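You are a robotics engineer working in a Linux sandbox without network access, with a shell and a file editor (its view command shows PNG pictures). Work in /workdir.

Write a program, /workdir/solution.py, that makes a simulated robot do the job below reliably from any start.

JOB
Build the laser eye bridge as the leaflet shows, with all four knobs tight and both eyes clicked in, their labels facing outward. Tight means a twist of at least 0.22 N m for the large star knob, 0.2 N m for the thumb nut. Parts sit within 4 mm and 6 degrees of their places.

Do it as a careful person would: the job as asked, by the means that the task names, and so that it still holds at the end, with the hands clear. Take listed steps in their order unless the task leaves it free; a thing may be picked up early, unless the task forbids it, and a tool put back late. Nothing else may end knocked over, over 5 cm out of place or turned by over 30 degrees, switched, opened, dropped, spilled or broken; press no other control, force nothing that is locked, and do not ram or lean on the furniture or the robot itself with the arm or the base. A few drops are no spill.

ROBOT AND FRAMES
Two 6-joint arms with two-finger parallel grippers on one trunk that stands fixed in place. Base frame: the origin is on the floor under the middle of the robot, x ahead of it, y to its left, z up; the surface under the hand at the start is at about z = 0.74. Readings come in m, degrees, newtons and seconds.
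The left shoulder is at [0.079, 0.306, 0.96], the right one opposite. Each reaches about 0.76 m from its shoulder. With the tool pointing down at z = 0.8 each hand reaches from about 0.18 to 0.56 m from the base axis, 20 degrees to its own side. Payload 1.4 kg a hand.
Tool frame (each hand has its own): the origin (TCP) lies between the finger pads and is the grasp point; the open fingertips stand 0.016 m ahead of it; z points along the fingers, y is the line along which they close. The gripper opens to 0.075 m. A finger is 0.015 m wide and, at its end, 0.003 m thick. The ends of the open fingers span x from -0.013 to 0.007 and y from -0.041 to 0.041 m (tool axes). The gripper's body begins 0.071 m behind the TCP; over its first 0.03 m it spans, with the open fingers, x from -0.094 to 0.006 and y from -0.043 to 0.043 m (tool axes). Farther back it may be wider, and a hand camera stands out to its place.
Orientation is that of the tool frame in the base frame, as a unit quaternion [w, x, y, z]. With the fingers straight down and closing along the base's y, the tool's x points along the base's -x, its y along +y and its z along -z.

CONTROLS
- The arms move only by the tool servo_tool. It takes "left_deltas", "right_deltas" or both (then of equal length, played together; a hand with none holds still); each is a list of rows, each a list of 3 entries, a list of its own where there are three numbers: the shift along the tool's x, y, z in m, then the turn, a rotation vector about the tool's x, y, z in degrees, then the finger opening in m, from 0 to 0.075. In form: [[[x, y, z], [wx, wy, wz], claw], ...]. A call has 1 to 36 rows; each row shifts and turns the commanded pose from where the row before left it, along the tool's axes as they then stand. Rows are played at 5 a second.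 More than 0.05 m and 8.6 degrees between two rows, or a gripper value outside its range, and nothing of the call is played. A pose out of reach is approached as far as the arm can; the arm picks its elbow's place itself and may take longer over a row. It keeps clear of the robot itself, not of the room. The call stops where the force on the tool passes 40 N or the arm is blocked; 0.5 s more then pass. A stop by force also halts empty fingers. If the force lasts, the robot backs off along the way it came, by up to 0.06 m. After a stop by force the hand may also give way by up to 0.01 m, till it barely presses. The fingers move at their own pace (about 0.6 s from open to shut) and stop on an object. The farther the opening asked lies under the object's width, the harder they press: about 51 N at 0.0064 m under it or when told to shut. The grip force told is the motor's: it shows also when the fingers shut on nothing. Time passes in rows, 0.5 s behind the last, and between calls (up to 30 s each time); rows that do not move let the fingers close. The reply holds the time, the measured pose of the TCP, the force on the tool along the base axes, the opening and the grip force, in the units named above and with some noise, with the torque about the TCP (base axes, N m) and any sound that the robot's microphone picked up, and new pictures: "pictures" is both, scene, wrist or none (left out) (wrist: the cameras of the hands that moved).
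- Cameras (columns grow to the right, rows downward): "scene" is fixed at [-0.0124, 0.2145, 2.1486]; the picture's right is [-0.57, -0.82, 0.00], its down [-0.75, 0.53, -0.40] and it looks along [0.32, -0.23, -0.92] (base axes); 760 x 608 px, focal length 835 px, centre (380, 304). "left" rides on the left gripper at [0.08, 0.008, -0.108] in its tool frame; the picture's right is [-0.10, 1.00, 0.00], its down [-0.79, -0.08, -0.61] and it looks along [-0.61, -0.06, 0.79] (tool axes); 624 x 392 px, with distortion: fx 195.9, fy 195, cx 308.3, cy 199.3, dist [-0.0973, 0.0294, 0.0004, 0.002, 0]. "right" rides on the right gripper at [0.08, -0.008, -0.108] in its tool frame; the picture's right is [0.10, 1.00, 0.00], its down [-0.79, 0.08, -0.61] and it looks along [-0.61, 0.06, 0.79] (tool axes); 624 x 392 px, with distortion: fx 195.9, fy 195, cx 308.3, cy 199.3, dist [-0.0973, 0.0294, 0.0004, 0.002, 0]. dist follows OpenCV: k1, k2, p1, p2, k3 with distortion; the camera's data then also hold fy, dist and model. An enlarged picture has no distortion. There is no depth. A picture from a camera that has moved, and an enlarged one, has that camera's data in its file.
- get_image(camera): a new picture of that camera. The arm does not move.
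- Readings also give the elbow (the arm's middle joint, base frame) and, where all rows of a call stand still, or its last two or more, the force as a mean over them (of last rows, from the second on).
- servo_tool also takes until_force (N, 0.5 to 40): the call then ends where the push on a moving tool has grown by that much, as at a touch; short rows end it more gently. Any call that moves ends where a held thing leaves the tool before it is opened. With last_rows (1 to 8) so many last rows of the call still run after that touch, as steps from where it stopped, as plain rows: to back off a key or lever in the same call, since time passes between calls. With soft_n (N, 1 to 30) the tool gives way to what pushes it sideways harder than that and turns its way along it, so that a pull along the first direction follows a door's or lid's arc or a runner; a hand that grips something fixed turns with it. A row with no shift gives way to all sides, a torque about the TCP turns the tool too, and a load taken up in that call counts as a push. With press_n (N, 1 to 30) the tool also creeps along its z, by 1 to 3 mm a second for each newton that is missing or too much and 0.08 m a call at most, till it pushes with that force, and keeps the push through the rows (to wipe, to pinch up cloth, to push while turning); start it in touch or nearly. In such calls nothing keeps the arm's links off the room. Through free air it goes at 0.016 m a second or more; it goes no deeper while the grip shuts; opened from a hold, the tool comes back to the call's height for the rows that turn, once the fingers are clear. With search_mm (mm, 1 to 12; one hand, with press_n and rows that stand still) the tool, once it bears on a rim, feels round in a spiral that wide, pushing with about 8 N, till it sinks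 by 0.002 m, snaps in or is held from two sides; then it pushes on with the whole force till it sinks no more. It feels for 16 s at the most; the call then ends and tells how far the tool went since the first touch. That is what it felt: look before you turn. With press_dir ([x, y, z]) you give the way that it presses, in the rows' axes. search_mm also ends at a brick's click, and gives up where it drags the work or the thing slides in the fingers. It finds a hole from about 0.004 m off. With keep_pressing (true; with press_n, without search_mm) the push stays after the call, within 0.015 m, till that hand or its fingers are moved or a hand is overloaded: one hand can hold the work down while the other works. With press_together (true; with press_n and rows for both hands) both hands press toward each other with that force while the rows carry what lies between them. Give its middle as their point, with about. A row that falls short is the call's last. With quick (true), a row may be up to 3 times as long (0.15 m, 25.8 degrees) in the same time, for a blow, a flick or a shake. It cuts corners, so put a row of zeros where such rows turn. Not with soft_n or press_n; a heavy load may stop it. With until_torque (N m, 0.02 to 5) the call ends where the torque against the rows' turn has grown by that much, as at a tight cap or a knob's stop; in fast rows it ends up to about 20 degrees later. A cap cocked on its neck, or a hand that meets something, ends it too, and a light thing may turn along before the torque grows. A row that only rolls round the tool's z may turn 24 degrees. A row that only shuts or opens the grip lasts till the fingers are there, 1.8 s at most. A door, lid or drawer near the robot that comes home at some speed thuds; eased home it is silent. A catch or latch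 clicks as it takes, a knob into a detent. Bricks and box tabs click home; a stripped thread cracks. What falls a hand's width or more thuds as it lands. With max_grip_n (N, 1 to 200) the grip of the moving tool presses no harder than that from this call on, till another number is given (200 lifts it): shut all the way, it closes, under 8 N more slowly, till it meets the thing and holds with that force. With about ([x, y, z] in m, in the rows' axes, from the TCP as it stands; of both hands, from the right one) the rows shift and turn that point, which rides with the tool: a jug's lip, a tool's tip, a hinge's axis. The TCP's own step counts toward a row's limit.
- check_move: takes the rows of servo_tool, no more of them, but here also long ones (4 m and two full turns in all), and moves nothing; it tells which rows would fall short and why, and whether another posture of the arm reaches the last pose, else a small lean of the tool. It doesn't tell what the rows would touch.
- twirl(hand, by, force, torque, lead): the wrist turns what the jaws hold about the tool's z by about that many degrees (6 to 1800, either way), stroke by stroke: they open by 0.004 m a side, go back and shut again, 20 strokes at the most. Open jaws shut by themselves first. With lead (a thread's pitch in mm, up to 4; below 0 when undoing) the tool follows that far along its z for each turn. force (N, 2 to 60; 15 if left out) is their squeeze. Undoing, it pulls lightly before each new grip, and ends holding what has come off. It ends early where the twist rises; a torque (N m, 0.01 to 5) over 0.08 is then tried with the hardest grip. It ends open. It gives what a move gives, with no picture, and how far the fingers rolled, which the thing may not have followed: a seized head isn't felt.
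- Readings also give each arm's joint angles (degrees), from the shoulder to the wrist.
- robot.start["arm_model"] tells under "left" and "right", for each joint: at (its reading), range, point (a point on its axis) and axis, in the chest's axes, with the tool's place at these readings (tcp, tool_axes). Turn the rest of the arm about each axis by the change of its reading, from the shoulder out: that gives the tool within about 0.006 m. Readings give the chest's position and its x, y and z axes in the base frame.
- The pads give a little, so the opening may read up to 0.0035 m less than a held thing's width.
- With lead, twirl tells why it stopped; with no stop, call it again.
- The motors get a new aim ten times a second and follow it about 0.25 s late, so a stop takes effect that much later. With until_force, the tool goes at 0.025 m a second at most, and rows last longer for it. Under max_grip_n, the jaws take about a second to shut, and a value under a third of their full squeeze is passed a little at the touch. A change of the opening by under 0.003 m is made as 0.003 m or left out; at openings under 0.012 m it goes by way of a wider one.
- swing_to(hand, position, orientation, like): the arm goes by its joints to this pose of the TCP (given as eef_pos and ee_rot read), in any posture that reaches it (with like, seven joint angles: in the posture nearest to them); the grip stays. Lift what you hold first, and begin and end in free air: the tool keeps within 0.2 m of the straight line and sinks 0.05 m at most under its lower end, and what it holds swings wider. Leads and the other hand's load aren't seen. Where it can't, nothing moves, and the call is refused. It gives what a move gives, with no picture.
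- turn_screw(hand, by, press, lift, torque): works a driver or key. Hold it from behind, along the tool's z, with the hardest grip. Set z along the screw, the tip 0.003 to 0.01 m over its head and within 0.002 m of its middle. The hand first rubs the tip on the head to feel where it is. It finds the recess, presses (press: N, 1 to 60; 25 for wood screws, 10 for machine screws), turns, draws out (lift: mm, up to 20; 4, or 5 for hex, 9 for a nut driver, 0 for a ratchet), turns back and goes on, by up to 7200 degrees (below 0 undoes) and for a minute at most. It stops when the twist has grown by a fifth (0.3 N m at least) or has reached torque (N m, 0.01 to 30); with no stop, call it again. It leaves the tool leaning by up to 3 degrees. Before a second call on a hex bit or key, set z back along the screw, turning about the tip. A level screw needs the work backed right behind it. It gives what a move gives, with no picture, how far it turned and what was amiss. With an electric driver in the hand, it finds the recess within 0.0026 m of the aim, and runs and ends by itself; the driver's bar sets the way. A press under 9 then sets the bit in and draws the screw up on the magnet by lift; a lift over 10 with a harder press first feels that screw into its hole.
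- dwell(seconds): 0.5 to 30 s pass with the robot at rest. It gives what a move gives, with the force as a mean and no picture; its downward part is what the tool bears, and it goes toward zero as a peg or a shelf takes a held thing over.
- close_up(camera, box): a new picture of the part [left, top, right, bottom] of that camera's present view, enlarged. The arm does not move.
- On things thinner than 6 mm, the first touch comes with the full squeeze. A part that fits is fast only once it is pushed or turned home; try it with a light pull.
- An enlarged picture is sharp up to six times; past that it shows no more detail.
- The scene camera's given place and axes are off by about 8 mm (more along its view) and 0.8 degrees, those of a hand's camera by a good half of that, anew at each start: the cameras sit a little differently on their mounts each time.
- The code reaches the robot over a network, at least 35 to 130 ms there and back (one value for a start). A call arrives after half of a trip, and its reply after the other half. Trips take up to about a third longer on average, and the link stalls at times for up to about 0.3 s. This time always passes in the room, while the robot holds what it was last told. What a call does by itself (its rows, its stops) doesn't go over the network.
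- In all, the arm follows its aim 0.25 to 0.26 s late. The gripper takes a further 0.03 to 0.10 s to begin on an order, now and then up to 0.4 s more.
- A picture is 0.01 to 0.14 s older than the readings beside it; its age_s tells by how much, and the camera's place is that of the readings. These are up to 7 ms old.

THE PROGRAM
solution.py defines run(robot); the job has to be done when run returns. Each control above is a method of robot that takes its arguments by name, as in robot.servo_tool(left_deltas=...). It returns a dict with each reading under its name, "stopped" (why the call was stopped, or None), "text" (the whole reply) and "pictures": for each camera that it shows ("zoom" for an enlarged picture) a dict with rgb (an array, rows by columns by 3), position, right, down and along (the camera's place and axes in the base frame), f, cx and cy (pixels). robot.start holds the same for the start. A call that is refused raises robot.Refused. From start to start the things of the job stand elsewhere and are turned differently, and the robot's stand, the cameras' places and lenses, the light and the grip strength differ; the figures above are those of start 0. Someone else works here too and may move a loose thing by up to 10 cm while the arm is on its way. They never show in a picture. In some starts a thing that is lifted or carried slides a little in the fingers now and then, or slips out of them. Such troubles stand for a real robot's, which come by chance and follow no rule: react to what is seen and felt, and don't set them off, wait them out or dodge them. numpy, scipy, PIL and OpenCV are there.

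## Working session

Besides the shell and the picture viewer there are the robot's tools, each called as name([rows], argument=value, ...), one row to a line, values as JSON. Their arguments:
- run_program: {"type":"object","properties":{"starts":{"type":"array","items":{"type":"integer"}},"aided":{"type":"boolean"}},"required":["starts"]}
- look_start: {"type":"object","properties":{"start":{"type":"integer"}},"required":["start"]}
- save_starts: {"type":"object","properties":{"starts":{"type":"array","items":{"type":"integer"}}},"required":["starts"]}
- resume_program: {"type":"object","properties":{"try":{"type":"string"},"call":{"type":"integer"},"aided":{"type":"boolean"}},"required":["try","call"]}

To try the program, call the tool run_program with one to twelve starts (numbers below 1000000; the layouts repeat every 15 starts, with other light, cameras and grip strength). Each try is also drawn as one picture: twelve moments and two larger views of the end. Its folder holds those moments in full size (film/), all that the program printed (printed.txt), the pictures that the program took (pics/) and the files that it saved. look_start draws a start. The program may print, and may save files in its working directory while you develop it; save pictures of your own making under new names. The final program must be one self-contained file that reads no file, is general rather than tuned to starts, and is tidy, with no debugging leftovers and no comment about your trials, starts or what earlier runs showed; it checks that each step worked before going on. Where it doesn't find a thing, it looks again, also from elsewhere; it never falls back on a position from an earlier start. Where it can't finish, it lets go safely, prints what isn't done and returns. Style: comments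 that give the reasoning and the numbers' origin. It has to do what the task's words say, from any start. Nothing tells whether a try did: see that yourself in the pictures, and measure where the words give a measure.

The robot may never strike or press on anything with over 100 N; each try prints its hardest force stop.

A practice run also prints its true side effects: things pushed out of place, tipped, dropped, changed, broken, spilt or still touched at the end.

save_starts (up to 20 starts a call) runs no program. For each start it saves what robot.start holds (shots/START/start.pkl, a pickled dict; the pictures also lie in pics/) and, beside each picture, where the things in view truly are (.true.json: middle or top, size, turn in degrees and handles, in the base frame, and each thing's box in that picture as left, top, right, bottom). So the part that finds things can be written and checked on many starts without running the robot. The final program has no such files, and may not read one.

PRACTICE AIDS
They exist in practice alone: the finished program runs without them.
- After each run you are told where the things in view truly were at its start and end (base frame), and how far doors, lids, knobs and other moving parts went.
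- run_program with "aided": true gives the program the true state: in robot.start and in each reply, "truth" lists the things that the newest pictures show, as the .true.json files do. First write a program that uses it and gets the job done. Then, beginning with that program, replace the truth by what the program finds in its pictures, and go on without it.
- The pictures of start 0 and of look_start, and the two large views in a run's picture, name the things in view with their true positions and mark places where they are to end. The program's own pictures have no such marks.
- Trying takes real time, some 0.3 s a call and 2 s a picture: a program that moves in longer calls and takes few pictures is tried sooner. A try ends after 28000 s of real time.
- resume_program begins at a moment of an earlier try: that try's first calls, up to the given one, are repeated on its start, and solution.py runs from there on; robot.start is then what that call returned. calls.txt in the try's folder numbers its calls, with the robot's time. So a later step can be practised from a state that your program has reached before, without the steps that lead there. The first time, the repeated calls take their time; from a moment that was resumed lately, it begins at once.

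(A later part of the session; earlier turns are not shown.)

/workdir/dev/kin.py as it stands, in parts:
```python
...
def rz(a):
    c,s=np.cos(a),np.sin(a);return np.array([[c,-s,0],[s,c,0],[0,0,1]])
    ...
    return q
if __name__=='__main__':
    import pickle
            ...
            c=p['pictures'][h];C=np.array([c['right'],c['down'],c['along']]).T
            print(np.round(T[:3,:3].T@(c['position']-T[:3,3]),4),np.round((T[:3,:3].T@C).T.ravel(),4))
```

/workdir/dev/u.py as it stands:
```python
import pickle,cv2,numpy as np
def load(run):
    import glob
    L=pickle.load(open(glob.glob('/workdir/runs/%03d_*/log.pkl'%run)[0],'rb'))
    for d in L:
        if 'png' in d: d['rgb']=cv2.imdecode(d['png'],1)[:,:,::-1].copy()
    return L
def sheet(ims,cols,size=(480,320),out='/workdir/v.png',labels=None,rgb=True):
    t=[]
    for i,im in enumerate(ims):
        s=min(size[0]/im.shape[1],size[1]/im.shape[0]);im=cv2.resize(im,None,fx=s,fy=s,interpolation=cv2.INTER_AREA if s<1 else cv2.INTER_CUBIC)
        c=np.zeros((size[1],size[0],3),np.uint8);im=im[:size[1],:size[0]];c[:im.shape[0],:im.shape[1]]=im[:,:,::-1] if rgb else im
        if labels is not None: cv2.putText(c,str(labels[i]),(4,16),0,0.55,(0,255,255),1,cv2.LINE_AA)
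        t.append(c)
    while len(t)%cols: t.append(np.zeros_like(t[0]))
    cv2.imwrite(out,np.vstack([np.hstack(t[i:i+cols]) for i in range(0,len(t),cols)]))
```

View /workdir/v.png

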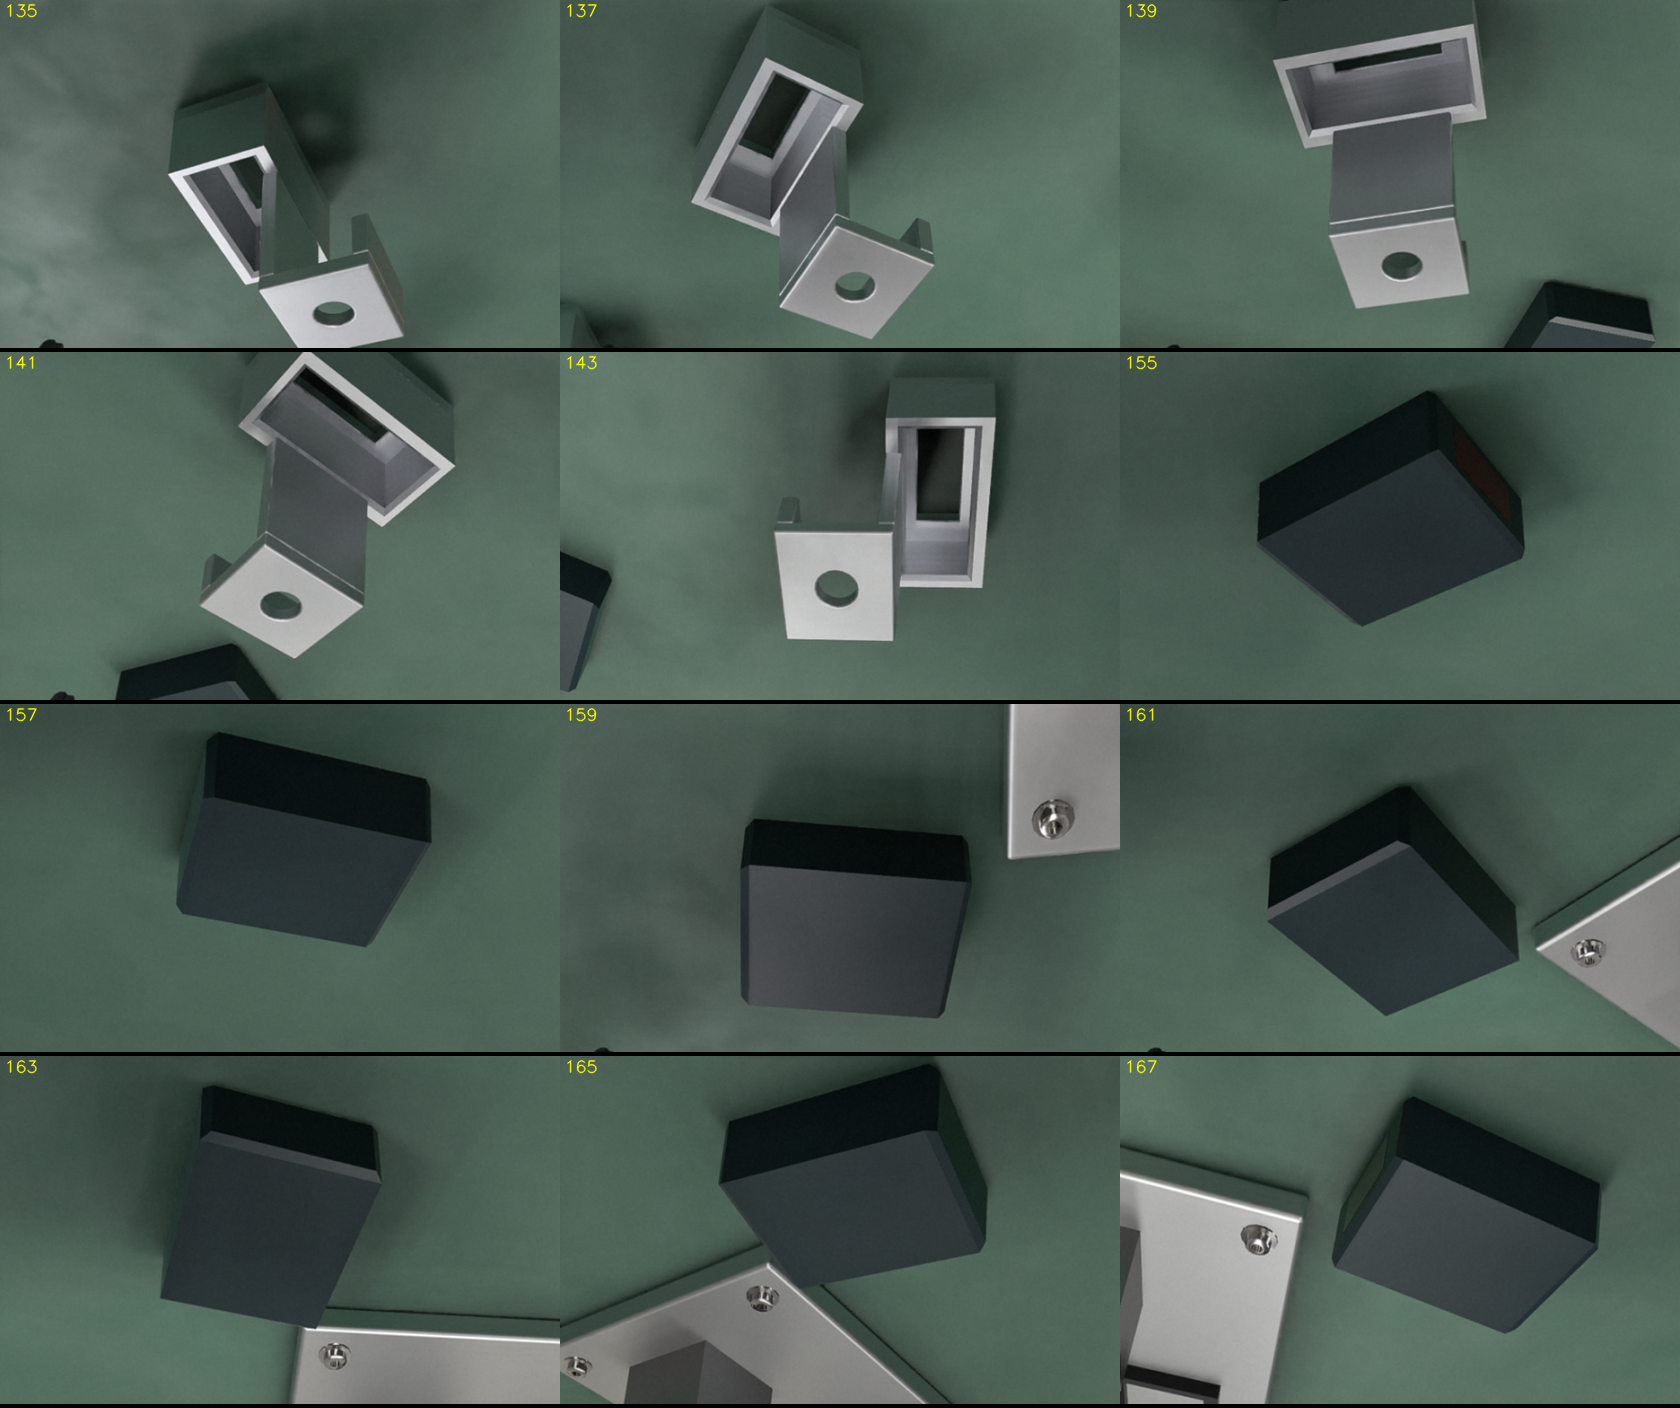

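View /workdir/v1.png

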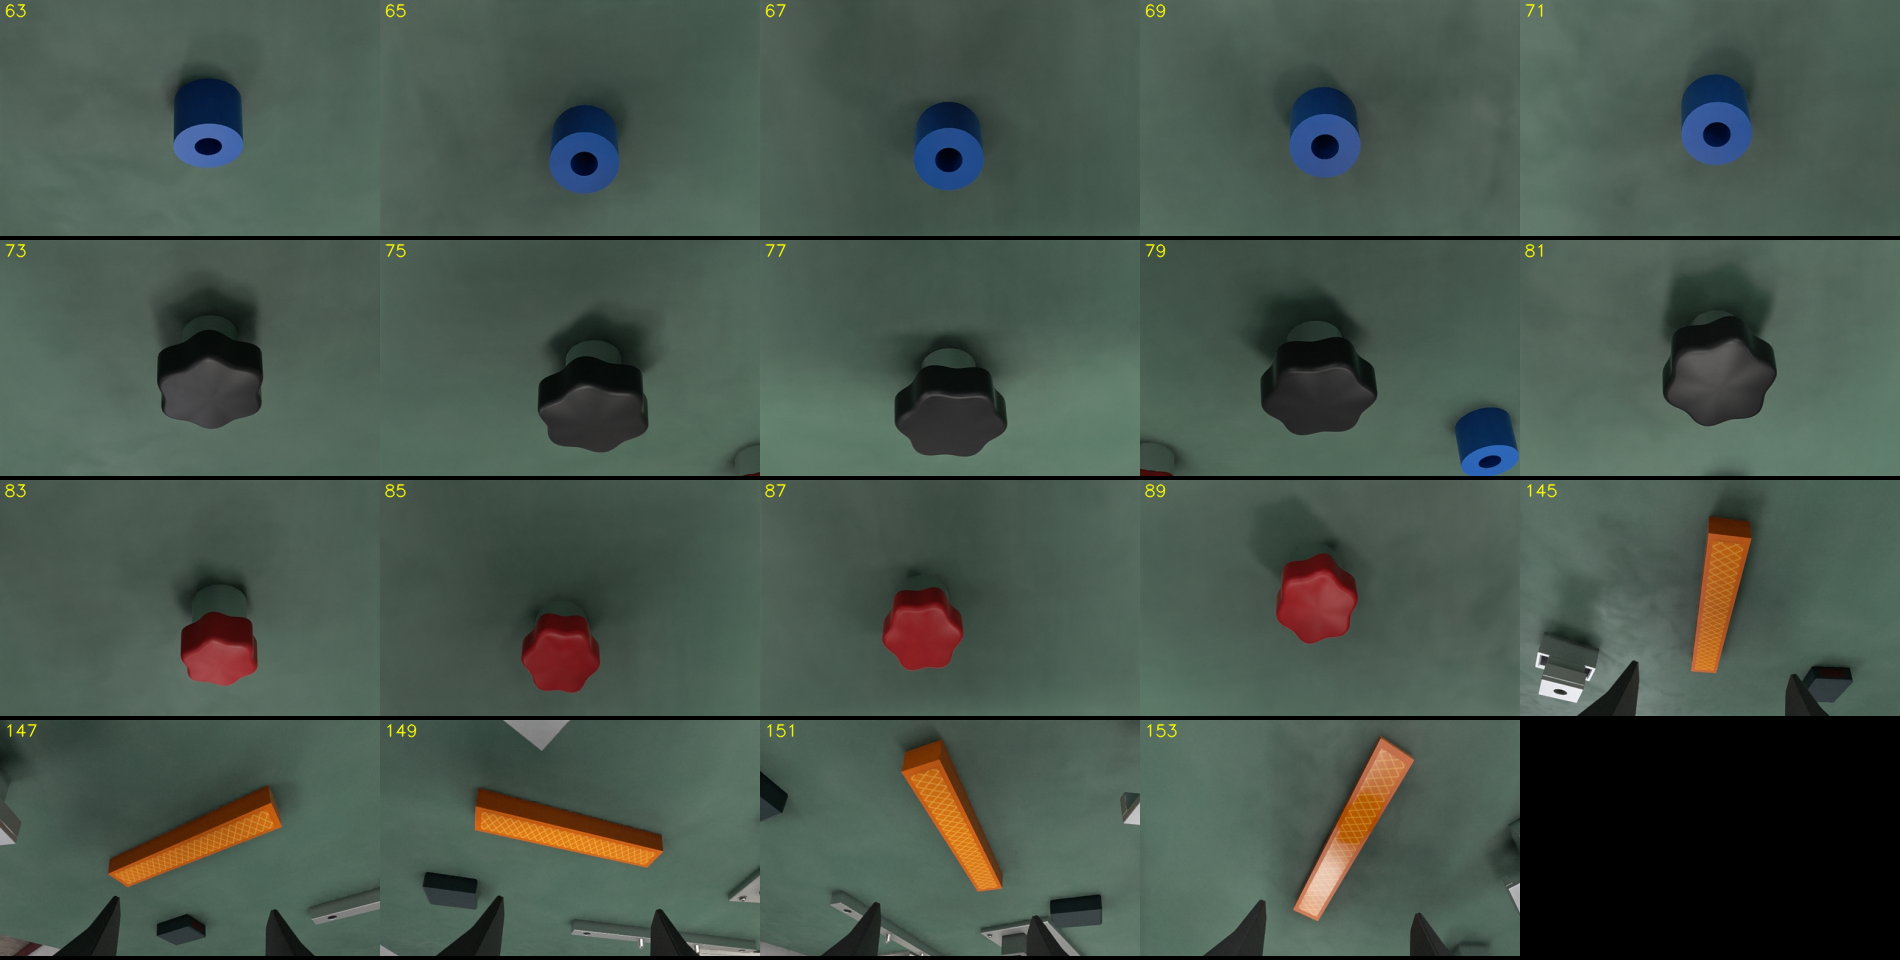

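```bash
cd /workdir/dev; python3 -c "
from u import *
L=load(4)
I=[i for i,d in enumerate(L) if d['tag'] in('calz',)]
I=I[::7][:6]
sheet([L[i]['rgb'] for i in I]+[L[i]['rgb'] for i in [15,16,17]],3,(624,420),labels=I+[15,16,17])
print([(i,d['tag']) for i,d in enumerate(L[:20])])
"
```

```text
[(0, 'scene'), (1, 's_cross bar'), (2, 's_bridge post'), (3, 's_height spacer'), (4, 's_sensor hanger'), (5, 's_bridge post'), (6, 's_height spacer'), (7, 's_sensor hanger'), (8, 's_reflector strip'), (9, 's_large star knob'), (10, 's_thumb nut'), (11, 's_laser eye'), (12, 's_large star knob'), (13, 's_thumb nut'), (14, 's_laser eye'), (15, 's_base'), (16, 's_base'), (17, 's_base'), (18, 'cal'), (19, 'calz')]
```

View /workdir/v.png

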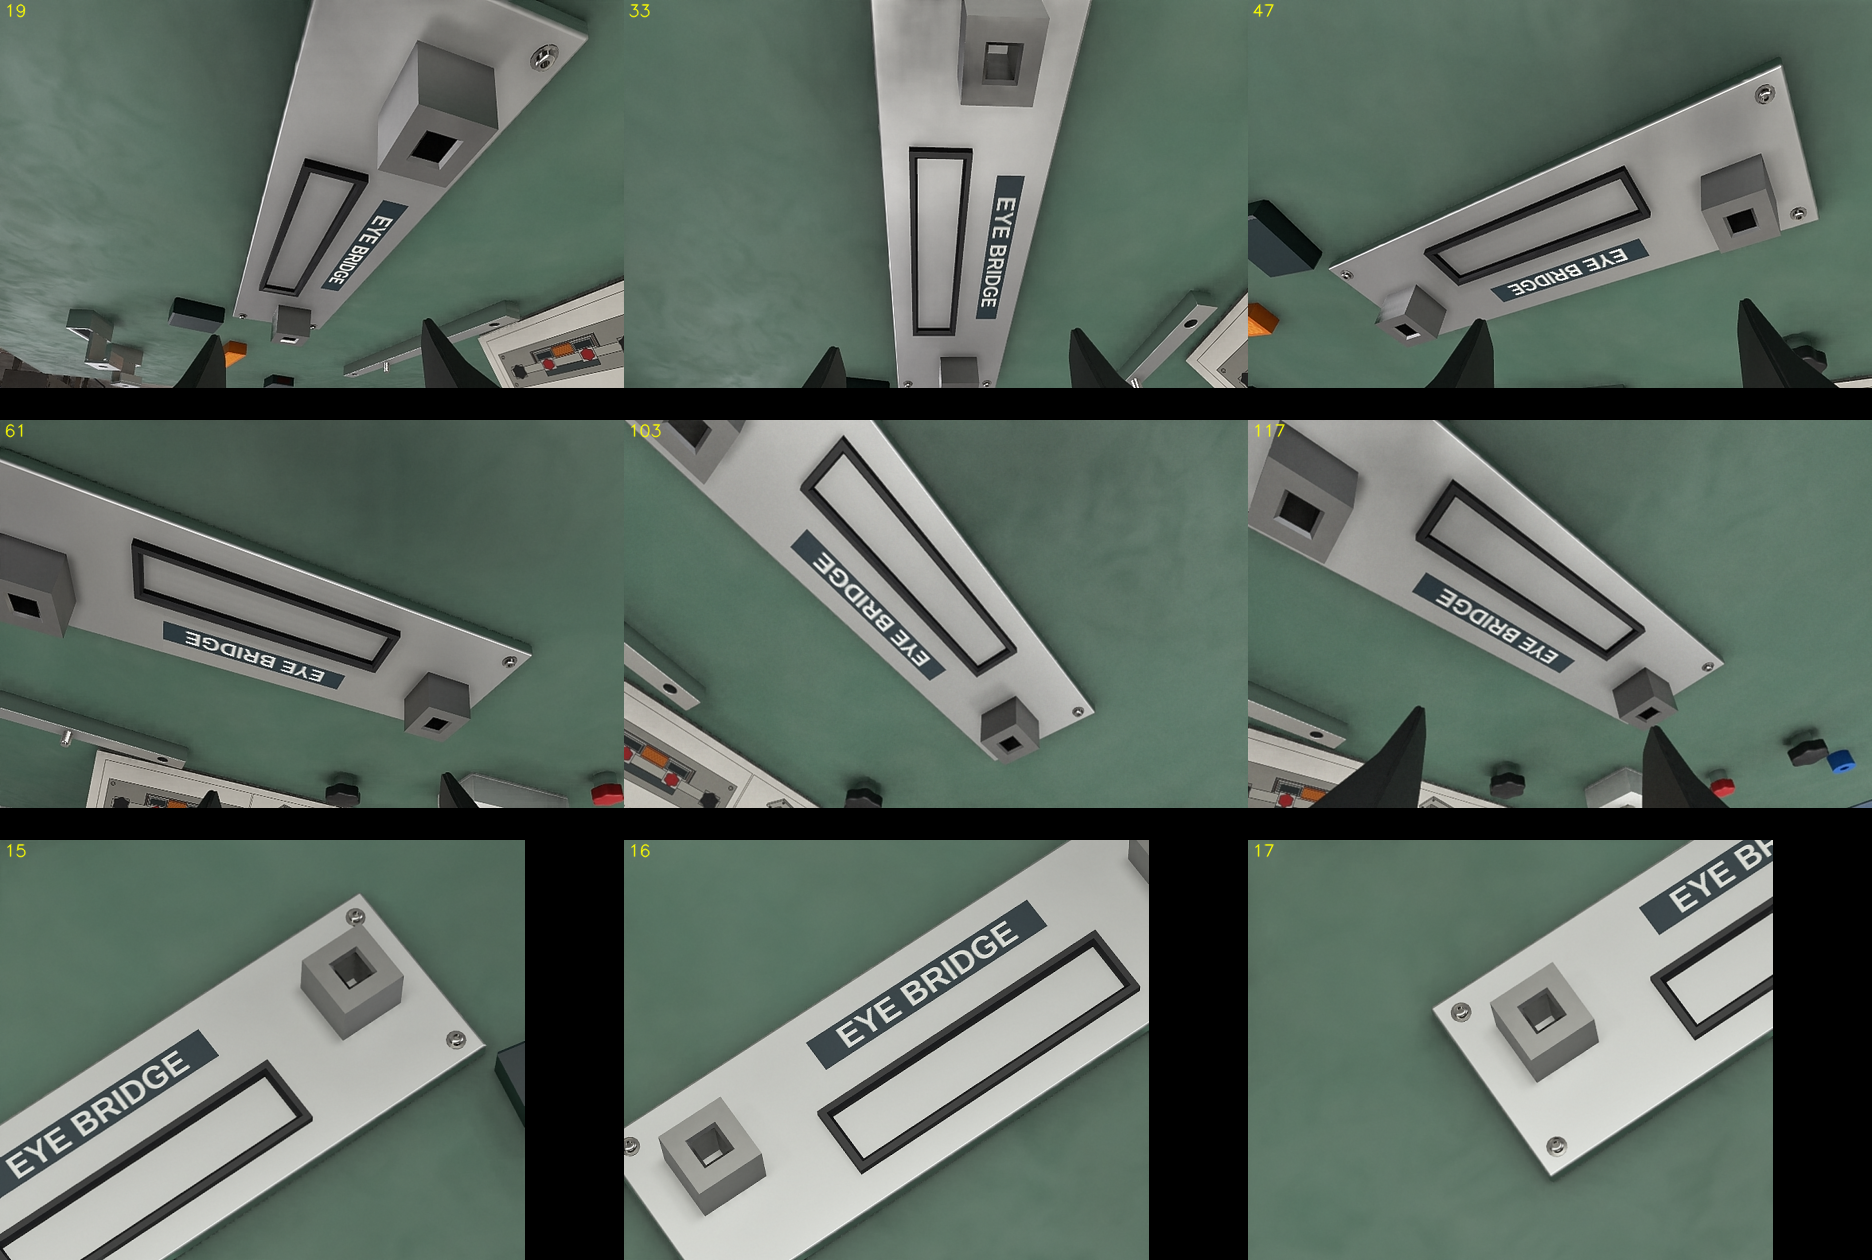

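```bash
cd /workdir/dev; cat > /tmp/a.py <<'E'
import json,numpy as np
def bp(c,uv,z):
    d=np.array(c['along'])+np.array(c['right'])*(uv[0]-c['cx'])/c['f']+np.array(c['down'])*(uv[1]-c['cy'])/c['f']
    p=np.array(c['position']);return np.round((p+d*(z-p[2])/d[2])*1000,1)
J=lambda i:json.load(open('/workdir/runs/001_start0/pics/%03d_zoom.json'%i))
c=J(8)
for n,z,U in [('plate',.746,[(25,410),(595,44),(714,189),(140,573)]),('frame',.749,[(235,381),(505,204),(549,259),(278,437)]),('framein',.749,[(246,383),(503,215),(538,257),(281,426)]),('label',.746,[(224,313),(440,175),(458,199),(243,338)]),('sockbot',.746,[(84,427),(126,480),(185,442)]),('socktop',.772,[(80,403),(139,366),(181,419),(122,457)]),('hole',.772,[(106,409),(137,389),(155,414),(125,434)]),('socktop2',.772,[(537,109),(593,72),(636,123),(580,160)])]:
    print(n,[bp(c,u,z)[:2].tolist() for u in U])
c=J(9)
for n,z,U in [('rack',.771,[(127,368),(482,147),(586,300),(229,526)]),('rackbot',.74,[(253,558),(603,338)]),('stud',.9,[(160,223),(353,103),(146,230),(173,215)]),('sh',.86,[(197,282),(386,164),(169,298),(225,264)])]:
    print(n,[bp(c,u,z)[:2].tolist() for u in U])
c=J(10)
for n,z,U in [('bar',.757,[(45,408),(685,136),(705,168),(64,442)]),('holes',.757,[(99,406),(652,171),(88,411),(111,401)]),('studs',.769,[(280,314),(479,229)]),('barbot',.74,[(65,462)])]:
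    print(n,[bp(c,u,z)[:2].tolist() for u in U])
c=J(11)
for n,z,U in [('tab',.798,[(282,299),(349,346),(294,414),(227,367)]),('hole',.798,[(289,355),(273,355),(305,355)]),('pock',.76,[(347,367),(402,409),(315,517),(258,474)])]:
    print(n,[bp(c,u,z)[:2].tolist() for u in U])
E
python3 /tmp/a.py
cat > vis.py <<'E'
import cv2
MM=1e-3
def inv(T):
    o=np.eye(4);o[:3,:3]=T[:3,:3].T;o[:3,3]=-T[:3,:3].T@T[:3,3];return o
def frame(R=None,p=(0,0,0)):
    T=np.eye(4);T[:3,3]=p
    if R is not None: T[:3,:3]=R
    return T
def expm(x): return frame(Rot.from_rotvec(x[3:]).as_matrix(),x[:3])
def logm(T): return np.r_[T[:3,3],Rot.from_matrix(T[:3,:3]).as_rotvec()]
def apply(T,P): return np.asarray(P)@T[:3,:3].T+T[:3,3]
def unit(v): return v/(np.linalg.norm(v,axis=-1,keepdims=True)+1e-12)

class View:
    def __init__(s,p):
        s.rgb=p['rgb'];s.img=p['rgb'].astype(np.float32);s.h,s.w=s.rgb.shape[:2]
        R=Rot.from_matrix(np.array([p['right'],p['down'],p['along']]).T).as_matrix()
        s.read=frame(R,p['position']);s.T=s.read.copy()
        s.f=np.array([p['f'],p.get('fy',p['f'])]);s.c=np.array([p['cx'],p['cy']])-0.5
        s.dist=np.array(p['dist'],float) if 'dist' in p else None
        s.mask=None
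    def project(s,P):
        v=(np.asarray(P)-s.T[:3,3])@s.T[:3,:3];z=v[...,2];x=v[...,:2]/np.maximum(z,1e-3)[...,None]
        if s.dist is not None:
            k1,k2,p1,p2=s.dist[:4];a,b=x[...,0],x[...,1];r=a*a+b*b;g=1+k1*r+k2*r*r
            x=np.stack([a*g+2*p1*a*b+p2*(r+2*a*a),b*g+p1*(r+2*b*b)+2*p2*a*b],-1)
        return x*s.f+s.c,z
    def rays(s,uv):
        x=(np.asarray(uv,float)-s.c)/s.f
        if s.dist is not None:
            x=cv2.undistortPointsIter(x.reshape(-1,1,2),np.eye(3),s.dist,None,None,(3,30,1e-7)).reshape(x.shape)
        return np.concatenate([x,np.ones_like(x[...,:1])],-1)@s.T[:3,:3].T
    def on_level(s,uv,z):
        d=s.rays(uv);return s.T[:3,3]+d*((z-s.T[2,3])/d[...,2:])
    def inside(s,uv,m=1):
        return (uv[...,0]>m)&(uv[...,1]>m)&(uv[...,0]<s.w-1-m)&(uv[...,1]<s.h-1-m)
    def sample(s,uv,img=None):
        g=np.asarray(uv,np.float32);sh=g.shape[:-1];g=g.reshape(sh[0],-1,2)
        o=cv2.remap(s.img if img is None else img,g,None,cv2.INTER_LINEAR,borderMode=cv2.BORDER_REPLICATE)
        return o.reshape(sh+o.shape[2:])

def rect(a,b,z,x=0,y=0): return np.array([[x+a/2,y-b/2,z],[x+a/2,y+b/2,z],[x-a/2,y+b/2,z],[x-a/2,y-b/2,z]],float)
def ring(d,z,x=0,y=0,lobes=0,n=48):
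    t=np.arange(n)*2*np.pi/n;r=d/2-lobes*(1-np.cos(6*t))/2
    return np.c_[x+r*np.cos(t),y+r*np.sin(t),np.full(n,z)]
DARK=np.array([-1,-1,-1])/3**.5
class Shape:
    def __init__(s):
        s.rows=[];s.solids=[];s.hulls=[]
    def edges(s,A,B,n1,n2,crease,tint,weight,inward=None):
        n=len(A);one=np.ones((n,1))
        inward=-(n1+n2) if inward is None else inward
        s.rows.append(np.hstack([A*MM,B*MM,n1*one,n2*one,unit(inward*one),one*np.reshape(crease,(-1,1)),one*(np.zeros(3) if tint is None else unit(np.array(tint,float))),one*weight]))
    def loft(s,rings,tint=None,crease=1.,weight=1.,solid=True,skip=()):
        V=np.array(rings,float);W=np.roll(V,-1,1)
        N=unit(np.cross(W[1:]-V[:-1],V[1:]-W[:-1]))
        up=unit(np.cross(V[0,len(V[0])//4]-V[0,0],V[0,len(V[0])//2]-V[0,0]))
        F=[-up*np.ones_like(V[0])]+list(N)+[up*np.ones_like(V[0])]
        for k in range(len(V)):
            if k not in skip: s.edges(V[k],W[k],F[k],F[k+1],crease*((F[k]*F[k+1]).sum(1)<.6),tint,weight)
        for k in range(len(N)):
            P=np.roll(N[k],1,0)
            if np.linalg.norm(V[k+1,0]-V[k,0])>1.5: s.edges(V[k],V[k+1],P,N[k],crease*((P*N[k]).sum(1)<.6),tint,weight)
        if solid: s.solid(V[:,::max(1,V.shape[1]//12)].reshape(-1,3))
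    def solid(s,P):
        from scipy.spatial import ConvexHull
        H=ConvexHull(np.asarray(P)*MM);s.solids.append(np.unique(H.equations.round(6),axis=0));s.hulls.append(H.points[H.vertices])
    def mark(s,V,n=(0,0,1),tint=None,weight=1.):
        W=np.roll(V,-1,0);n=np.array(n,float);s.edges(V,W,n,n,1,tint,weight,np.cross(n,W-V))
    def done(s):
        E=np.vstack(s.rows)
        s.A,s.B,s.n1,s.n2,s.inward,s.crease,s.tint,s.weight=E[:,0:3],E[:,3:6],E[:,6:9],E[:,9:12],E[:,12:15],E[:,15],E[:,16:19],E[:,19]
        return s
    def hides(s,P,c,slack=0.25*MM):
        hid=np.zeros(len(P),bool)
        for H in s.solids:
            a=P@H[:,:3].T+H[:,3]+slack;b=H[:,:3]@c+H[:,3]+slack
            with np.errstate(divide='ignore',invalid='ignore'): t=a/(a-b)
            t0=np.where((a>0)&(b<=0),t,0).max(1);t1=np.where((a<=0)&(b>0),t,1).min(1)
            hid|=(t0<t1)&~((a>0)&(b>0)).any(1)
        return hid

def outline(shape,T,view,others=(),step=4.):
    c=apply(inv(T),view.T[:3,3]);d=c-(shape.A+shape.B)/2
    f1,f2=(shape.n1*d).sum(1)>0,(shape.n2*d).sum(1)>0
    rim=f1!=f2;flat=(shape.n1==shape.n2).all(1)
    k=np.flatnonzero(rim|(f1&f2&(shape.crease>0)))
    a,za=view.project(apply(T,shape.A[k]));b,zb=view.project(apply(T,shape.B[k]))
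    n=np.where((za>.01)&(zb>.01),np.minimum(np.linalg.norm(a-b,axis=1)/step,250),0)
    edge=np.r_[0,np.cumsum(n)];t=np.arange(.5,edge[-1]);j=np.searchsorted(edge,t,'right')-1
    t=(t-edge[j])/n[j];k=k[j]
    P=shape.A[k]+(shape.B[k]-shape.A[k])*t[:,None];Pw=apply(T,P);uv,z=view.project(Pw)
    ok=view.inside(uv,3)&~shape.hides(P,c)
    if view.mask is not None and len(P): ok&=view.sample(uv,view.mask)==0
    for o,To in others:
        Ti=inv(To);ok[ok]&=~o.hides(apply(Ti,Pw[ok]),apply(Ti,view.T[:3,3]),-0.3*MM if o.__dict__.get('loose') else 0.25*MM)
    k,t,P,uv=k[ok],t[ok],P[ok],uv[ok]
    e=unit(view.project(apply(T,P+1e-4*unit(shape.B[k]-shape.A[k])))[0]-uv);nrm=np.c_[-e[:,1],e[:,0]]
    inn=view.project(apply(T,P+1e-4*shape.inward[k]))[0]-uv
    nrm*=np.where((nrm*inn).sum(1)<0,-1,1)[:,None]
    sil=(rim|flat)[k]
    return dict(k=k,t=t,P=P,uv=uv,n=nrm,tint=shape.tint[k]*sil[:,None],w=shape.weight[k]*np.where(sil,1,shape.crease[k]))

def response(view,o,reach):
    s=np.arange(-np.ceil(reach)-2,np.ceil(reach)+2.01,.5);n=o['n'];e=np.c_[n[:,1],-n[:,0]]
    g=o['uv'][:,None,None]+s[None,:,None,None]*n[:,None,None]+np.array([-1.5,0,1.5])[None,None,:,None]*e[:,None,None]
    I=view.sample(g).mean(2);d=(I[:,4:]+I[:,3:-1]-I[:,1:-3]-I[:,:-4])/2
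    signed=(d*o['tint'][:,None]).sum(2)
    r=np.where(o['tint'].any(1)[:,None],np.maximum(signed,0),np.linalg.norm(d,axis=2))
    return s[2:-2],r
def match(view,o,reach,floor=6.):
    s,r=response(view,o,reach)
    peak=(r[:,1:-1]>=r[:,:-2])&(r[:,1:-1]>r[:,2:])
    j=1+np.argmax(peak*np.sqrt(r[:,1:-1])*np.exp(-.5*(s[1:-1]/(reach*.8))**2),1);i=np.arange(len(r))
    a,b,c=r[i,j-1],r[i,j],r[i,j+1]
    off=s[j]+.25*np.clip((a-c)/np.minimum(a-2*b+c,-1e-6),-1,1)
    return off,np.clip((b-floor)/20,0,1)*peak[i,j-1]

def fit(shape,T0,views,sigma,reach=(8,4,2,1.5),others=(),axes=None,start=None):
    """Pose T0*exp(x), x in `axes` (a frame on the part) with prior sigma."""
    G=np.eye(4) if axes is None else axes;Gi=inv(G);sigma=np.asarray(sigma,float)
    x=np.zeros(6) if start is None else logm(Gi@inv(T0)@start@G)
    pose=lambda x:T0@G@expm(x)@Gi
    H=np.diag(sigma**-2.);res=np.zeros(0);w=res;w0=res
    for L in reach:
        T=pose(x);data=[]
        for v in views:
            o=outline(shape,T,v,others)
            if len(o['P'])<3: continue
            off,q=match(v,o,L);data.append((v,o['P'],o['n'],(o['uv']*o['n']).sum(1)+off,q*o['w'],o['w']))
        if not data: return T,0.,0,np.linalg.inv(H)
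        w,w0=[np.concatenate([d[i] for d in data]) for i in(4,5)]
        err=lambda x:np.concatenate([(v.project(apply(pose(x),P))[0]*n).sum(1)-m for v,P,n,m,_,_ in data])
        res=err(x);J=np.stack([(err(x+1e-5*e)-res)/1e-5 for e in np.eye(6)],1);dx=np.zeros(6)
        for c in(L,L/2,L/3,L/4):
            u=w/(1+((res+J@dx)/max(c,.35))**2)**2/max(1,L/2)**2
            H=J.T@(J*u[:,None])+np.diag(sigma**-2.)
            dx=-np.linalg.solve(H,J.T@(u*res)+x/sigma**2)
        x=x+dx;res=res+J@dx
    good=(np.abs(res)<1.)&(w>0)
    return pose(x),float((good*w0).sum()/max(w0.sum(),1e-9)),int(good.sum()),np.linalg.inv(H)
E
cat > L.py <<'E'
import sys,glob
sys.path.insert(0,'/workdir/dev')
from u import *
from kin import *
exec(open('/workdir/dev/vis.py').read())
np.set_printoptions(suppress=True,precision=2,linewidth=200)
def draw(v,items,scale=2,others=(),col=(255,255,0)):
    im=cv2.resize(v.rgb,None,fx=scale,fy=scale,interpolation=cv2.INTER_CUBIC)
    for sh,T in items:
        o=outline(sh,T,v,others,step=2.5)
        for p in o['uv']: cv2.circle(im,tuple(np.round(((p+.5)*scale-.5)*16).astype(int).tolist()),10,col,-1,cv2.LINE_AA,4)
    return im
def bundle(build,par,free,obs,reach=(4,3,2,2,1.5),verbose=True,sig=None):
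    """obs: list of [views,T] (T refined in place); par dict refined."""
    for L in reach:
        sh=build(**par).done();shs=[build(**{**par,k:par[k]+.01}).done() for k in free];n=len(free)
        H=np.eye(n)*1.;g=np.zeros(n);R=[]
        for ob in obs:
            views=ob[0];oth=ob[2] if len(ob)>2 else ()
            sg=ob[3] if len(ob)>3 else np.array([.02]*3+[.2]*3)
            T=ob[1]=fit(sh,ob[1],views,sg,(L,L),oth)[0];Js=[];rs=[];ws=[]
            for v in views:
                o=outline(sh,T,v,oth,step=3)
                if len(o['P'])<5: continue
                off,q=match(v,o,L);pr=lambda P,T=T:((v.project(apply(T,P))[0]-o['uv'])*o['n']).sum(1)
                J=[pr(s.A[o['k']]+(s.B-s.A)[o['k']]*o['t'][:,None])/.01 for s in shs]+[pr(o['P'],T@expm(1e-5*e))/1e-5 for e in np.eye(6)]
                Js.append(np.array(J).T);rs.append(off);ws.append(q*o['w']/(1+(off/(L/2.5))**2)**2);R.append(off[q>.3])
            if not Js: continue
            J=np.vstack(Js);r=np.concatenate(rs);w=np.concatenate(ws);A=J.T@(J*w[:,None]);b=J.T@(w*r)
            A[n:,n:]+=np.diag(np.asarray(sg)**-2.);K=A[:n,n:]@np.linalg.inv(A[n:,n:]);H+=A[:n,:n]-K@A[n:,:n];g+=b[:n]-K@b[n:]
        d=np.linalg.solve(H,g)
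        for k,a in zip(free,d): par[k]=round(float(par[k]+a),3)
    sd=np.sqrt(np.diag(np.linalg.inv(H)))*.4
    if verbose: print('med %.3f'%np.median(np.abs(np.concatenate(R))),' '.join('%s=%.2f(%.2f)'%(k,par[k],s) for k,s in zip(free,sd)))
E
```

```text
plate [[528.5, 41.6], [530.4, -278.0], [438.1, -278.4], [434.4, 41.4]]
frame [[484.8, -43.0], [486.3, -193.9], [452.3, -194.2], [451.5, -43.8]]
framein [[481.2, -46.6], [482.3, -189.9], [456.0, -190.7], [455.0, -47.8]]
label [[516.4, -58.1], [516.7, -178.7], [501.9, -178.4], [501.3, -58.3]]
sockbot [[506.4, 24.3], [474.4, 22.7], [474.4, -8.9]]
socktop [[507.3, 23.1], [507.1, -7.9], [475.4, -9.3], [475.3, 21.8]]
hole [[498.3, 15.2], [498.4, -1.2], [483.9, -1.2], [483.6, 14.8]]
socktop2 [[508.6, -227.2], [509.2, -259.5], [476.8, -260.2], [476.4, -228.1]]
rack [[641.7, 233.4], [643.0, 113.5], [583.6, 113.4], [582.5, 233.1]]
rackbot [[583.2, 232.6], [583.7, 113.3]]
stud [[611.7, 204.3], [612.6, 144.8], [612.1, 208.4], [611.8, 200.4]]
sh [[610.6, 204.3], [611.4, 144.3], [610.9, 212.8], [610.8, 195.4]]
bar [[682.8, -155.2], [637.9, -442.6], [620.8, -440.0], [665.6, -152.8]]
holes [[671.1, -173.4], [632.2, -421.2], [671.8, -168.5], [670.3, -178.6]]
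studs [[658.5, -253.0], [644.8, -341.7]]
barbot [[666.0, -152.6]]
tab [[323.8, -372.7], [298.7, -379.7], [290.5, -350.2], [315.4, -343.1]]
hole [[307.3, -362.0], [310.2, -357.8], [304.4, -366.2]]
pock [[302.1, -391.0], [280.2, -396.2], [267.2, -348.6], [289.4, -343.1]]
```

```bash
cd /workdir/dev; cat >> vis.py <<'E'

def grain(view,blur):
    """Edge direction (doubled angle), saturated in strength."""
    key=('grain',blur)
    if key not in view.__dict__:
        im=cv2.GaussianBlur(view.img,(0,0),max(.6,blur*.5));gx=cv2.Sobel(im,-1,1,0)/8;gy=cv2.Sobel(im,-1,0,1)/8
        a,b,m=(gx*gx-gy*gy).sum(2),2*(gx*gy).sum(2),(gx*gx+gy*gy).sum(2)
        g=np.dstack([a,b])/(m+(9/max(1,blur*.5))**2)[...,None]
        if view.mask is not None: g[view.mask>0]=0
        view.__dict__[key]=cv2.GaussianBlur(g,(0,0),blur*.5)
    return view.__dict__[key]
def seek(shape,poses,view,radius,blur=2.,others=(),level=False):
    """Slide each pose's outline over the picture; best first."""
    r=int(radius);G=cv2.copyMakeBorder(grain(view,blur),r,r,r,r,cv2.BORDER_CONSTANT);out=[]
    for T in poses:
        o=outline(shape,T,view,others,step=3.)
        if len(o['P'])<8: continue
        S=np.zeros((2*r+1,2*r+1),np.float32);n=o['n'];m=max(1,len(n)//160)
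        t=(np.c_[n[:,0]**2-n[:,1]**2,2*n[:,0]*n[:,1]]*o['w'][:,None]).astype(np.float32)
        for (u,v),k in zip(np.round(o['uv'][::m]).astype(int),t[::m]): S+=G[v:v+2*r+1,u:u+2*r+1]@k
        j,i=np.unravel_index(S.argmax(),S.shape);P=apply(T,o['P'].mean(0));uv,z=view.project(P);uv=uv+[i-r,j-r]
        Q=view.on_level(uv,P[2]) if level else view.T[:3,3]+view.rays(uv)*z
        out.append((S.max()/o['w'][::m].sum(),frame(p=Q-P)@T))
    return sorted(out,key=lambda e:-e[0])
E
cat > m1.py <<'E'
from L import *
def base(pl=320,py0=-55,py1=38,pz=6,pb=.7,sx=125,sw=32,sh=32,ch=16.4,hw=14,cd=1.5,fy=-23,fl=151,fw=34,fil=143,fiw=26,fz=9.5,ll=120,lw=15,ly=17.5,lz=0):
    s=Shape();y=(py0+py1)/2;w=py1-py0;NG=(1,-.7,1)
    s.loft([rect(pl,w,0,0,y),rect(pl,w,pz-pb,0,y),rect(pl-2*pb,w-2*pb,pz,0,y)],tint=NG,weight=.5,skip=(0,1),solid=False)
    s.rows=s.rows[:0];s.mark(rect(pl,w,pz-pb,0,y),tint=NG,weight=.5)
    for x in(-sx,sx):
        s.loft([rect(sw,sw,pz,x),rect(sw,sw,sh,x)])
        s.mark(rect(ch,ch,sh,x),weight=.5)
    s.loft([rect(fl,fw,pz,0,fy),rect(fl,fw,fz,0,fy)],tint=DARK,crease=0,solid=False)
    V0,V1=rect(fil,fiw,pz,0,fy),rect(fil,fiw,fz,0,fy);n=unit(np.cross([0,0,1.],np.roll(V0,-1,0)-V0));up=np.array([0,0,1.])
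    s.edges(V0,np.roll(V0,-1,0),n,-up,0,DARK,1,-n+up);s.edges(V1,np.roll(V1,-1,0),n,up,0,DARK,1)
    for i in range(4):
        j=(i+1)%4;s.solid(np.vstack([V0[[i,j]],V1[[i,j]],rect(fl,fw,pz,0,fy)[[i,j]],rect(fl,fw,fz,0,fy)[[i,j]]]))
    s.mark(rect(ll,lw,pz+lz,0,ly),tint=DARK)
    return s
if __name__=='__main__':
    L=load(4);B=base().done();T0=frame(rz(-90*D),[.508,-.095,.74]);obs=[];ims=[]
    for i,d in enumerate(L):
        if d['tag']=='cal' or d['tag'][:2]=='w_':
            v=View(d)
            c=seek(B,[T0@frame(rz(a*D)) for a in(-6,-3,0,3,6)],v,30,3)
            if not c: continue
            T,q,n,C=fit(B,c[0][1],[v],[.02]*3+[.1]*3,(8,6,4,3,2,1.5))
            d['T']=T;d['q']=q
            if d['tag']=='cal':
                z=View(L[i+1]);T2,q2,n2,C=fit(B,T,[z],[.02]*3+[.1]*3,(4,3,2,1.5))
                print(i,round(c[0][0],2),round(q,2),round(q2,2),logm(inv(T0)@T)*[1e3,1e3,1e3,1/D,1/D,1/D],logm(inv(T)@T2)*[1e3,1e3,1e3,1/D,1/D,1/D])
                obs.append([[z],T2])
    import inspect
    par={k:p.default for k,p in inspect.signature(base).parameters.items()}
    for it in range(2): bundle(base,par,[k for k in par if k not in('sx','pz','hw','cd')],obs)
    pickle.dump((par,[o[1] for o in obs]),open('m1.pkl','wb'))
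    B=base(**par).done()
    sheet([draw(o[0][0],[(B,o[1])]) for o in obs[::12]],2,(940,590))
E
time python3 m1.py
```

```text
18 0.38 0.68 0.56 [ 9.44  2.88 16.99  2.49 -2.55 -0.31] [ 1.71  0.24 -0.61 -0.03  0.21  0.05]
20 0.54 0.98 0.79 [19.44  2.28 19.66  2.56 -1.49  0.29] [-0.19 -0.07 -0.17 -0.57  0.12  0.02]
22 0.47 0.96 0.8 [21.33  5.83 18.03  2.46 -2.05  0.14] [ 0.05 -0.04  0.25  0.04 -0.14 -0.07]
24 0.6 0.91 0.76 [16.93  1.6  11.52  2.43 -1.32  0.07] [-0.11  0.04  0.01 -0.25 -0.25 -0.21]
26 0.48 0.69 0.6 [12.27  4.9   4.42  4.21 -0.59  1.91] [ 0.68 -2.63  2.03 -0.96 -1.61 -1.55]
28 0.49 0.96 0.83 [16.73  9.23 14.93  3.49 -1.38  0.33] [ 0.69  0.18 -0.64  0.15 -0.09 -0.06]
30 0.53 0.99 0.76 [24.15  5.94 17.48  2.87 -2.02 -0.12] [-0.56  0.08  0.26 -0.01  0.23  0.14]
32 0.52 0.81 0.72 [17.9   4.06 14.7   3.15 -3.8  -0.46] [-0.36  0.26 -0.91  0.29  0.08  0.07]
34 0.56 0.96 0.78 [17.16  1.45 21.91  2.8  -1.36  0.46] [-0.1  -0.28 -0.08 -0.57 -0.02 -0.03]
36 0.6 0.98 0.76 [20.88  0.95 14.02  2.39 -1.94  0.14] [-0.12 -1.14  1.02 -0.79  0.62  0.39]
38 0.63 0.97 0.86 [21.42  6.6  14.    3.65 -2.26  0.1 ] [ 0.11  0.12  0.05 -0.1  -0.13  0.02]
40 0.41 0.73 0.6 [12.51  3.88 17.07  2.37 -2.32 -0.03] [ 0.39 -0.   -0.15 -0.32 -0.11 -0.08]
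42 0.52 0.93 0.78 [20.1   0.61 22.32  2.56 -1.64  0.49] [-0.25 -0.29  0.02 -0.58  0.05 -0.03]
44 0.59 0.95 0.77 [14.96  3.47 12.13  2.55 -1.52  0.4 ] [-0.37 -0.55  0.39 -0.63  0.14 -0.07]
46 0.57 0.98 0.81 [16.1   4.81 16.16  2.46 -1.4   0.38] [ 0.12  0.06 -0.29 -0.26 -0.13 -0.19]
48 0.47 0.97 0.82 [15.46  8.33 13.77  3.42 -1.27  0.38] [ 0.7   0.19 -0.77  0.17 -0.03 -0.06]
50 0.5 0.91 0.67 [18.31 -6.79 11.76  1.59 -2.25  0.27] [-0.15 -0.65  0.24 -0.4  -0.43 -0.4 ]
52 0.47 0.96 0.86 [19.7   3.21 15.22  2.47 -2.4   0.07] [-0.16 -0.13  0.22 -0.18  0.1   0.04]
54 0.49 0.94 0.84 [19.86  3.63 15.58  2.69 -2.29  0.1 ] [-0.27 -0.19  0.45  0.04  0.01 -0.03]
56 0.54 0.8 0.62 [ 8.94 -7.03 25.6   0.25 -3.87 -1.22] [-0.29 -0.9   0.45 -0.71  0.37  0.44]
58 0.45 0.95 0.79 [17.87  4.89 17.76  2.66 -1.83  0.18] [ 0.92  0.34 -0.7   0.42  0.04 -0.04]
60 0.55 0.93 0.69 [19.08 -2.81 11.82  2.11 -2.05  0.16] [-0.02 -0.39  0.11 -0.59 -0.56 -0.38]
90 0.59 0.85 0.79 [ 6.91  0.61 -6.31 -0.14 -2.62 -0.11] [ 0.31 -1.42  1.11 -1.18 -1.   -0.62]
92 0.63 0.99 0.76 [13.08 -4.72 -8.83 -1.11 -3.2  -0.27] [ 0.29 -0.14  0.16 -0.44 -0.23 -0.05]
94 0.74 0.99 0.8 [ 8.08 -6.34 -8.5  -0.08 -3.01  0.45] [-0.03  0.    0.06 -0.44 -0.06  0.01]
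96 0.76 0.99 0.93 [ 9.18 -4.19  1.17  2.1  -3.17  1.3 ] [-0.19 -0.02 -0.1  -0.24 -0.13  0.03]
98 0.62 0.96 0.76 [14.04 -3.65 -4.63 -0.89 -3.29 -0.06] [ 0.26  0.28 -0.5  -0.12 -0.11 -0.04]
100 0.62 0.93 0.74 [ 9.44  2.82 -3.43  0.34 -2.82  0.16] [-0.16 -0.52  0.3  -0.74 -0.53 -0.34]
102 0.6 0.97 0.74 [16.72 -3.86 -6.29 -0.67 -3.27 -0.21] [ 0.1  -0.41  0.73 -0.58  0.14  0.06]
104 0.56 0.93 0.78 [13.84  1.87 -9.43  0.12 -2.76 -0.56] [ 0.6  -2.74  2.21 -1.4  -1.04 -0.87]
106 0.65 0.98 0.77 [13.03 -5.74 -7.66 -0.48 -3.14  0.34] [-0.08  0.03 -0.07 -0.12 -0.16 -0.04]
108 0.58 0.83 0.62 [10.24 -2.05 -0.01 -2.42 -3.55  0.84] [-0.91  0.19 -0.77 -0.67 -0.83 -0.34]
110 0.6 0.87 0.72 [ 6.22  4.37 -6.31 -0.35 -2.32 -0.87] [-0.13 -0.74  0.26 -0.45 -0.4  -0.32]
112 0.6 0.96 0.69 [18.84  1.67 -4.52  0.35 -3.29  0.36] [ 0.1  -1.1   1.7  -1.14  0.07  0.02]
114 0.66 0.96 0.79 [ 9.    2.22  0.57  0.21 -2.84  0.66] [-0.48 -0.54  0.32 -0.72 -0.75 -0.43]
116 0.6 0.94 0.79 [ 9.5  -4.01 -7.12 -1.25 -3.22  0.1 ] [-0.04  0.17 -0.23 -0.26  0.   -0.03]
118 0.63 0.94 0.78 [10.97  2.8  -2.48  0.19 -2.92  0.3 ] [-0.19 -0.94  0.78 -0.82 -0.26 -0.2 ]
120 0.62 0.91 0.65 [11.03 -2.49 -2.78  0.03 -2.89  1.01] [ 0.44 -0.49  1.1  -0.87 -0.49 -0.17]
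122 0.56 0.93 0.76 [11.98  4.46 -6.42 -0.02 -2.82 -0.73] [-0.06 -0.94  0.48 -0.64 -0.46 -0.44]
124 0.6 0.93 0.82 [ 7.89  0.33 -1.33 -0.2  -3.03 -0.19] [-0.17 -0.26 -0.08 -0.6  -0.46 -0.32]
126 0.63 0.98 0.76 [  9.92  -6.08 -11.74  -1.24  -3.02  -0.03] [ 0.44 -0.23  0.33 -0.64 -0.22 -0.09]
128 0.62 0.95 0.84 [ 8.42 -0.36 -6.99 -0.47 -3.28 -0.18] [ 0.39 -0.73  0.5  -0.94 -0.47 -0.23]
130 0.64 0.96 0.74 [ 10.49  -7.56 -13.47  -1.45  -3.1    0.04] [ 0.3  -0.03  0.11 -0.44 -0.19 -0.05]
132 0.6 0.96 0.78 [17.54  6.13  4.29  0.92 -2.67  0.75] [-0.45 -0.97  0.82 -0.92  0.42  0.11]
med 0.126 pl=319.00(0.03) py0=-54.34(0.01) py1=39.23(0.02) pb=0.60(0.01) sw=32.03(0.01) sh=33.95(0.01) ch=15.28(0.02) fy=-22.52(0.01) fl=150.01(0.02) fw=33.89(0.01) fil=141.59(0.02) fiw=25.57(0.01) fz=10.58(0.02) ll=119.81(0.03) lw=15.77(0.01) ly=18.06(0.01) lz=0.08(0.02)
med 0.121 pl=318.89(0.03) py0=-54.38(0.01) py1=39.24(0.02) pb=0.57(0.01) sw=32.04(0.01) sh=33.97(0.01) ch=15.29(0.02) fy=-22.55(0.01) fl=149.91(0.02) fw=33.84(0.01) fil=141.54(0.02) fiw=25.58(0.01) fz=10.81(0.01) ll=119.80(0.02) lw=15.78(0.01) ly=18.07(0.01) lz=0.10(0.01)
real	0m18.541s
user	0m17.004s
sys	0m0.865s
```

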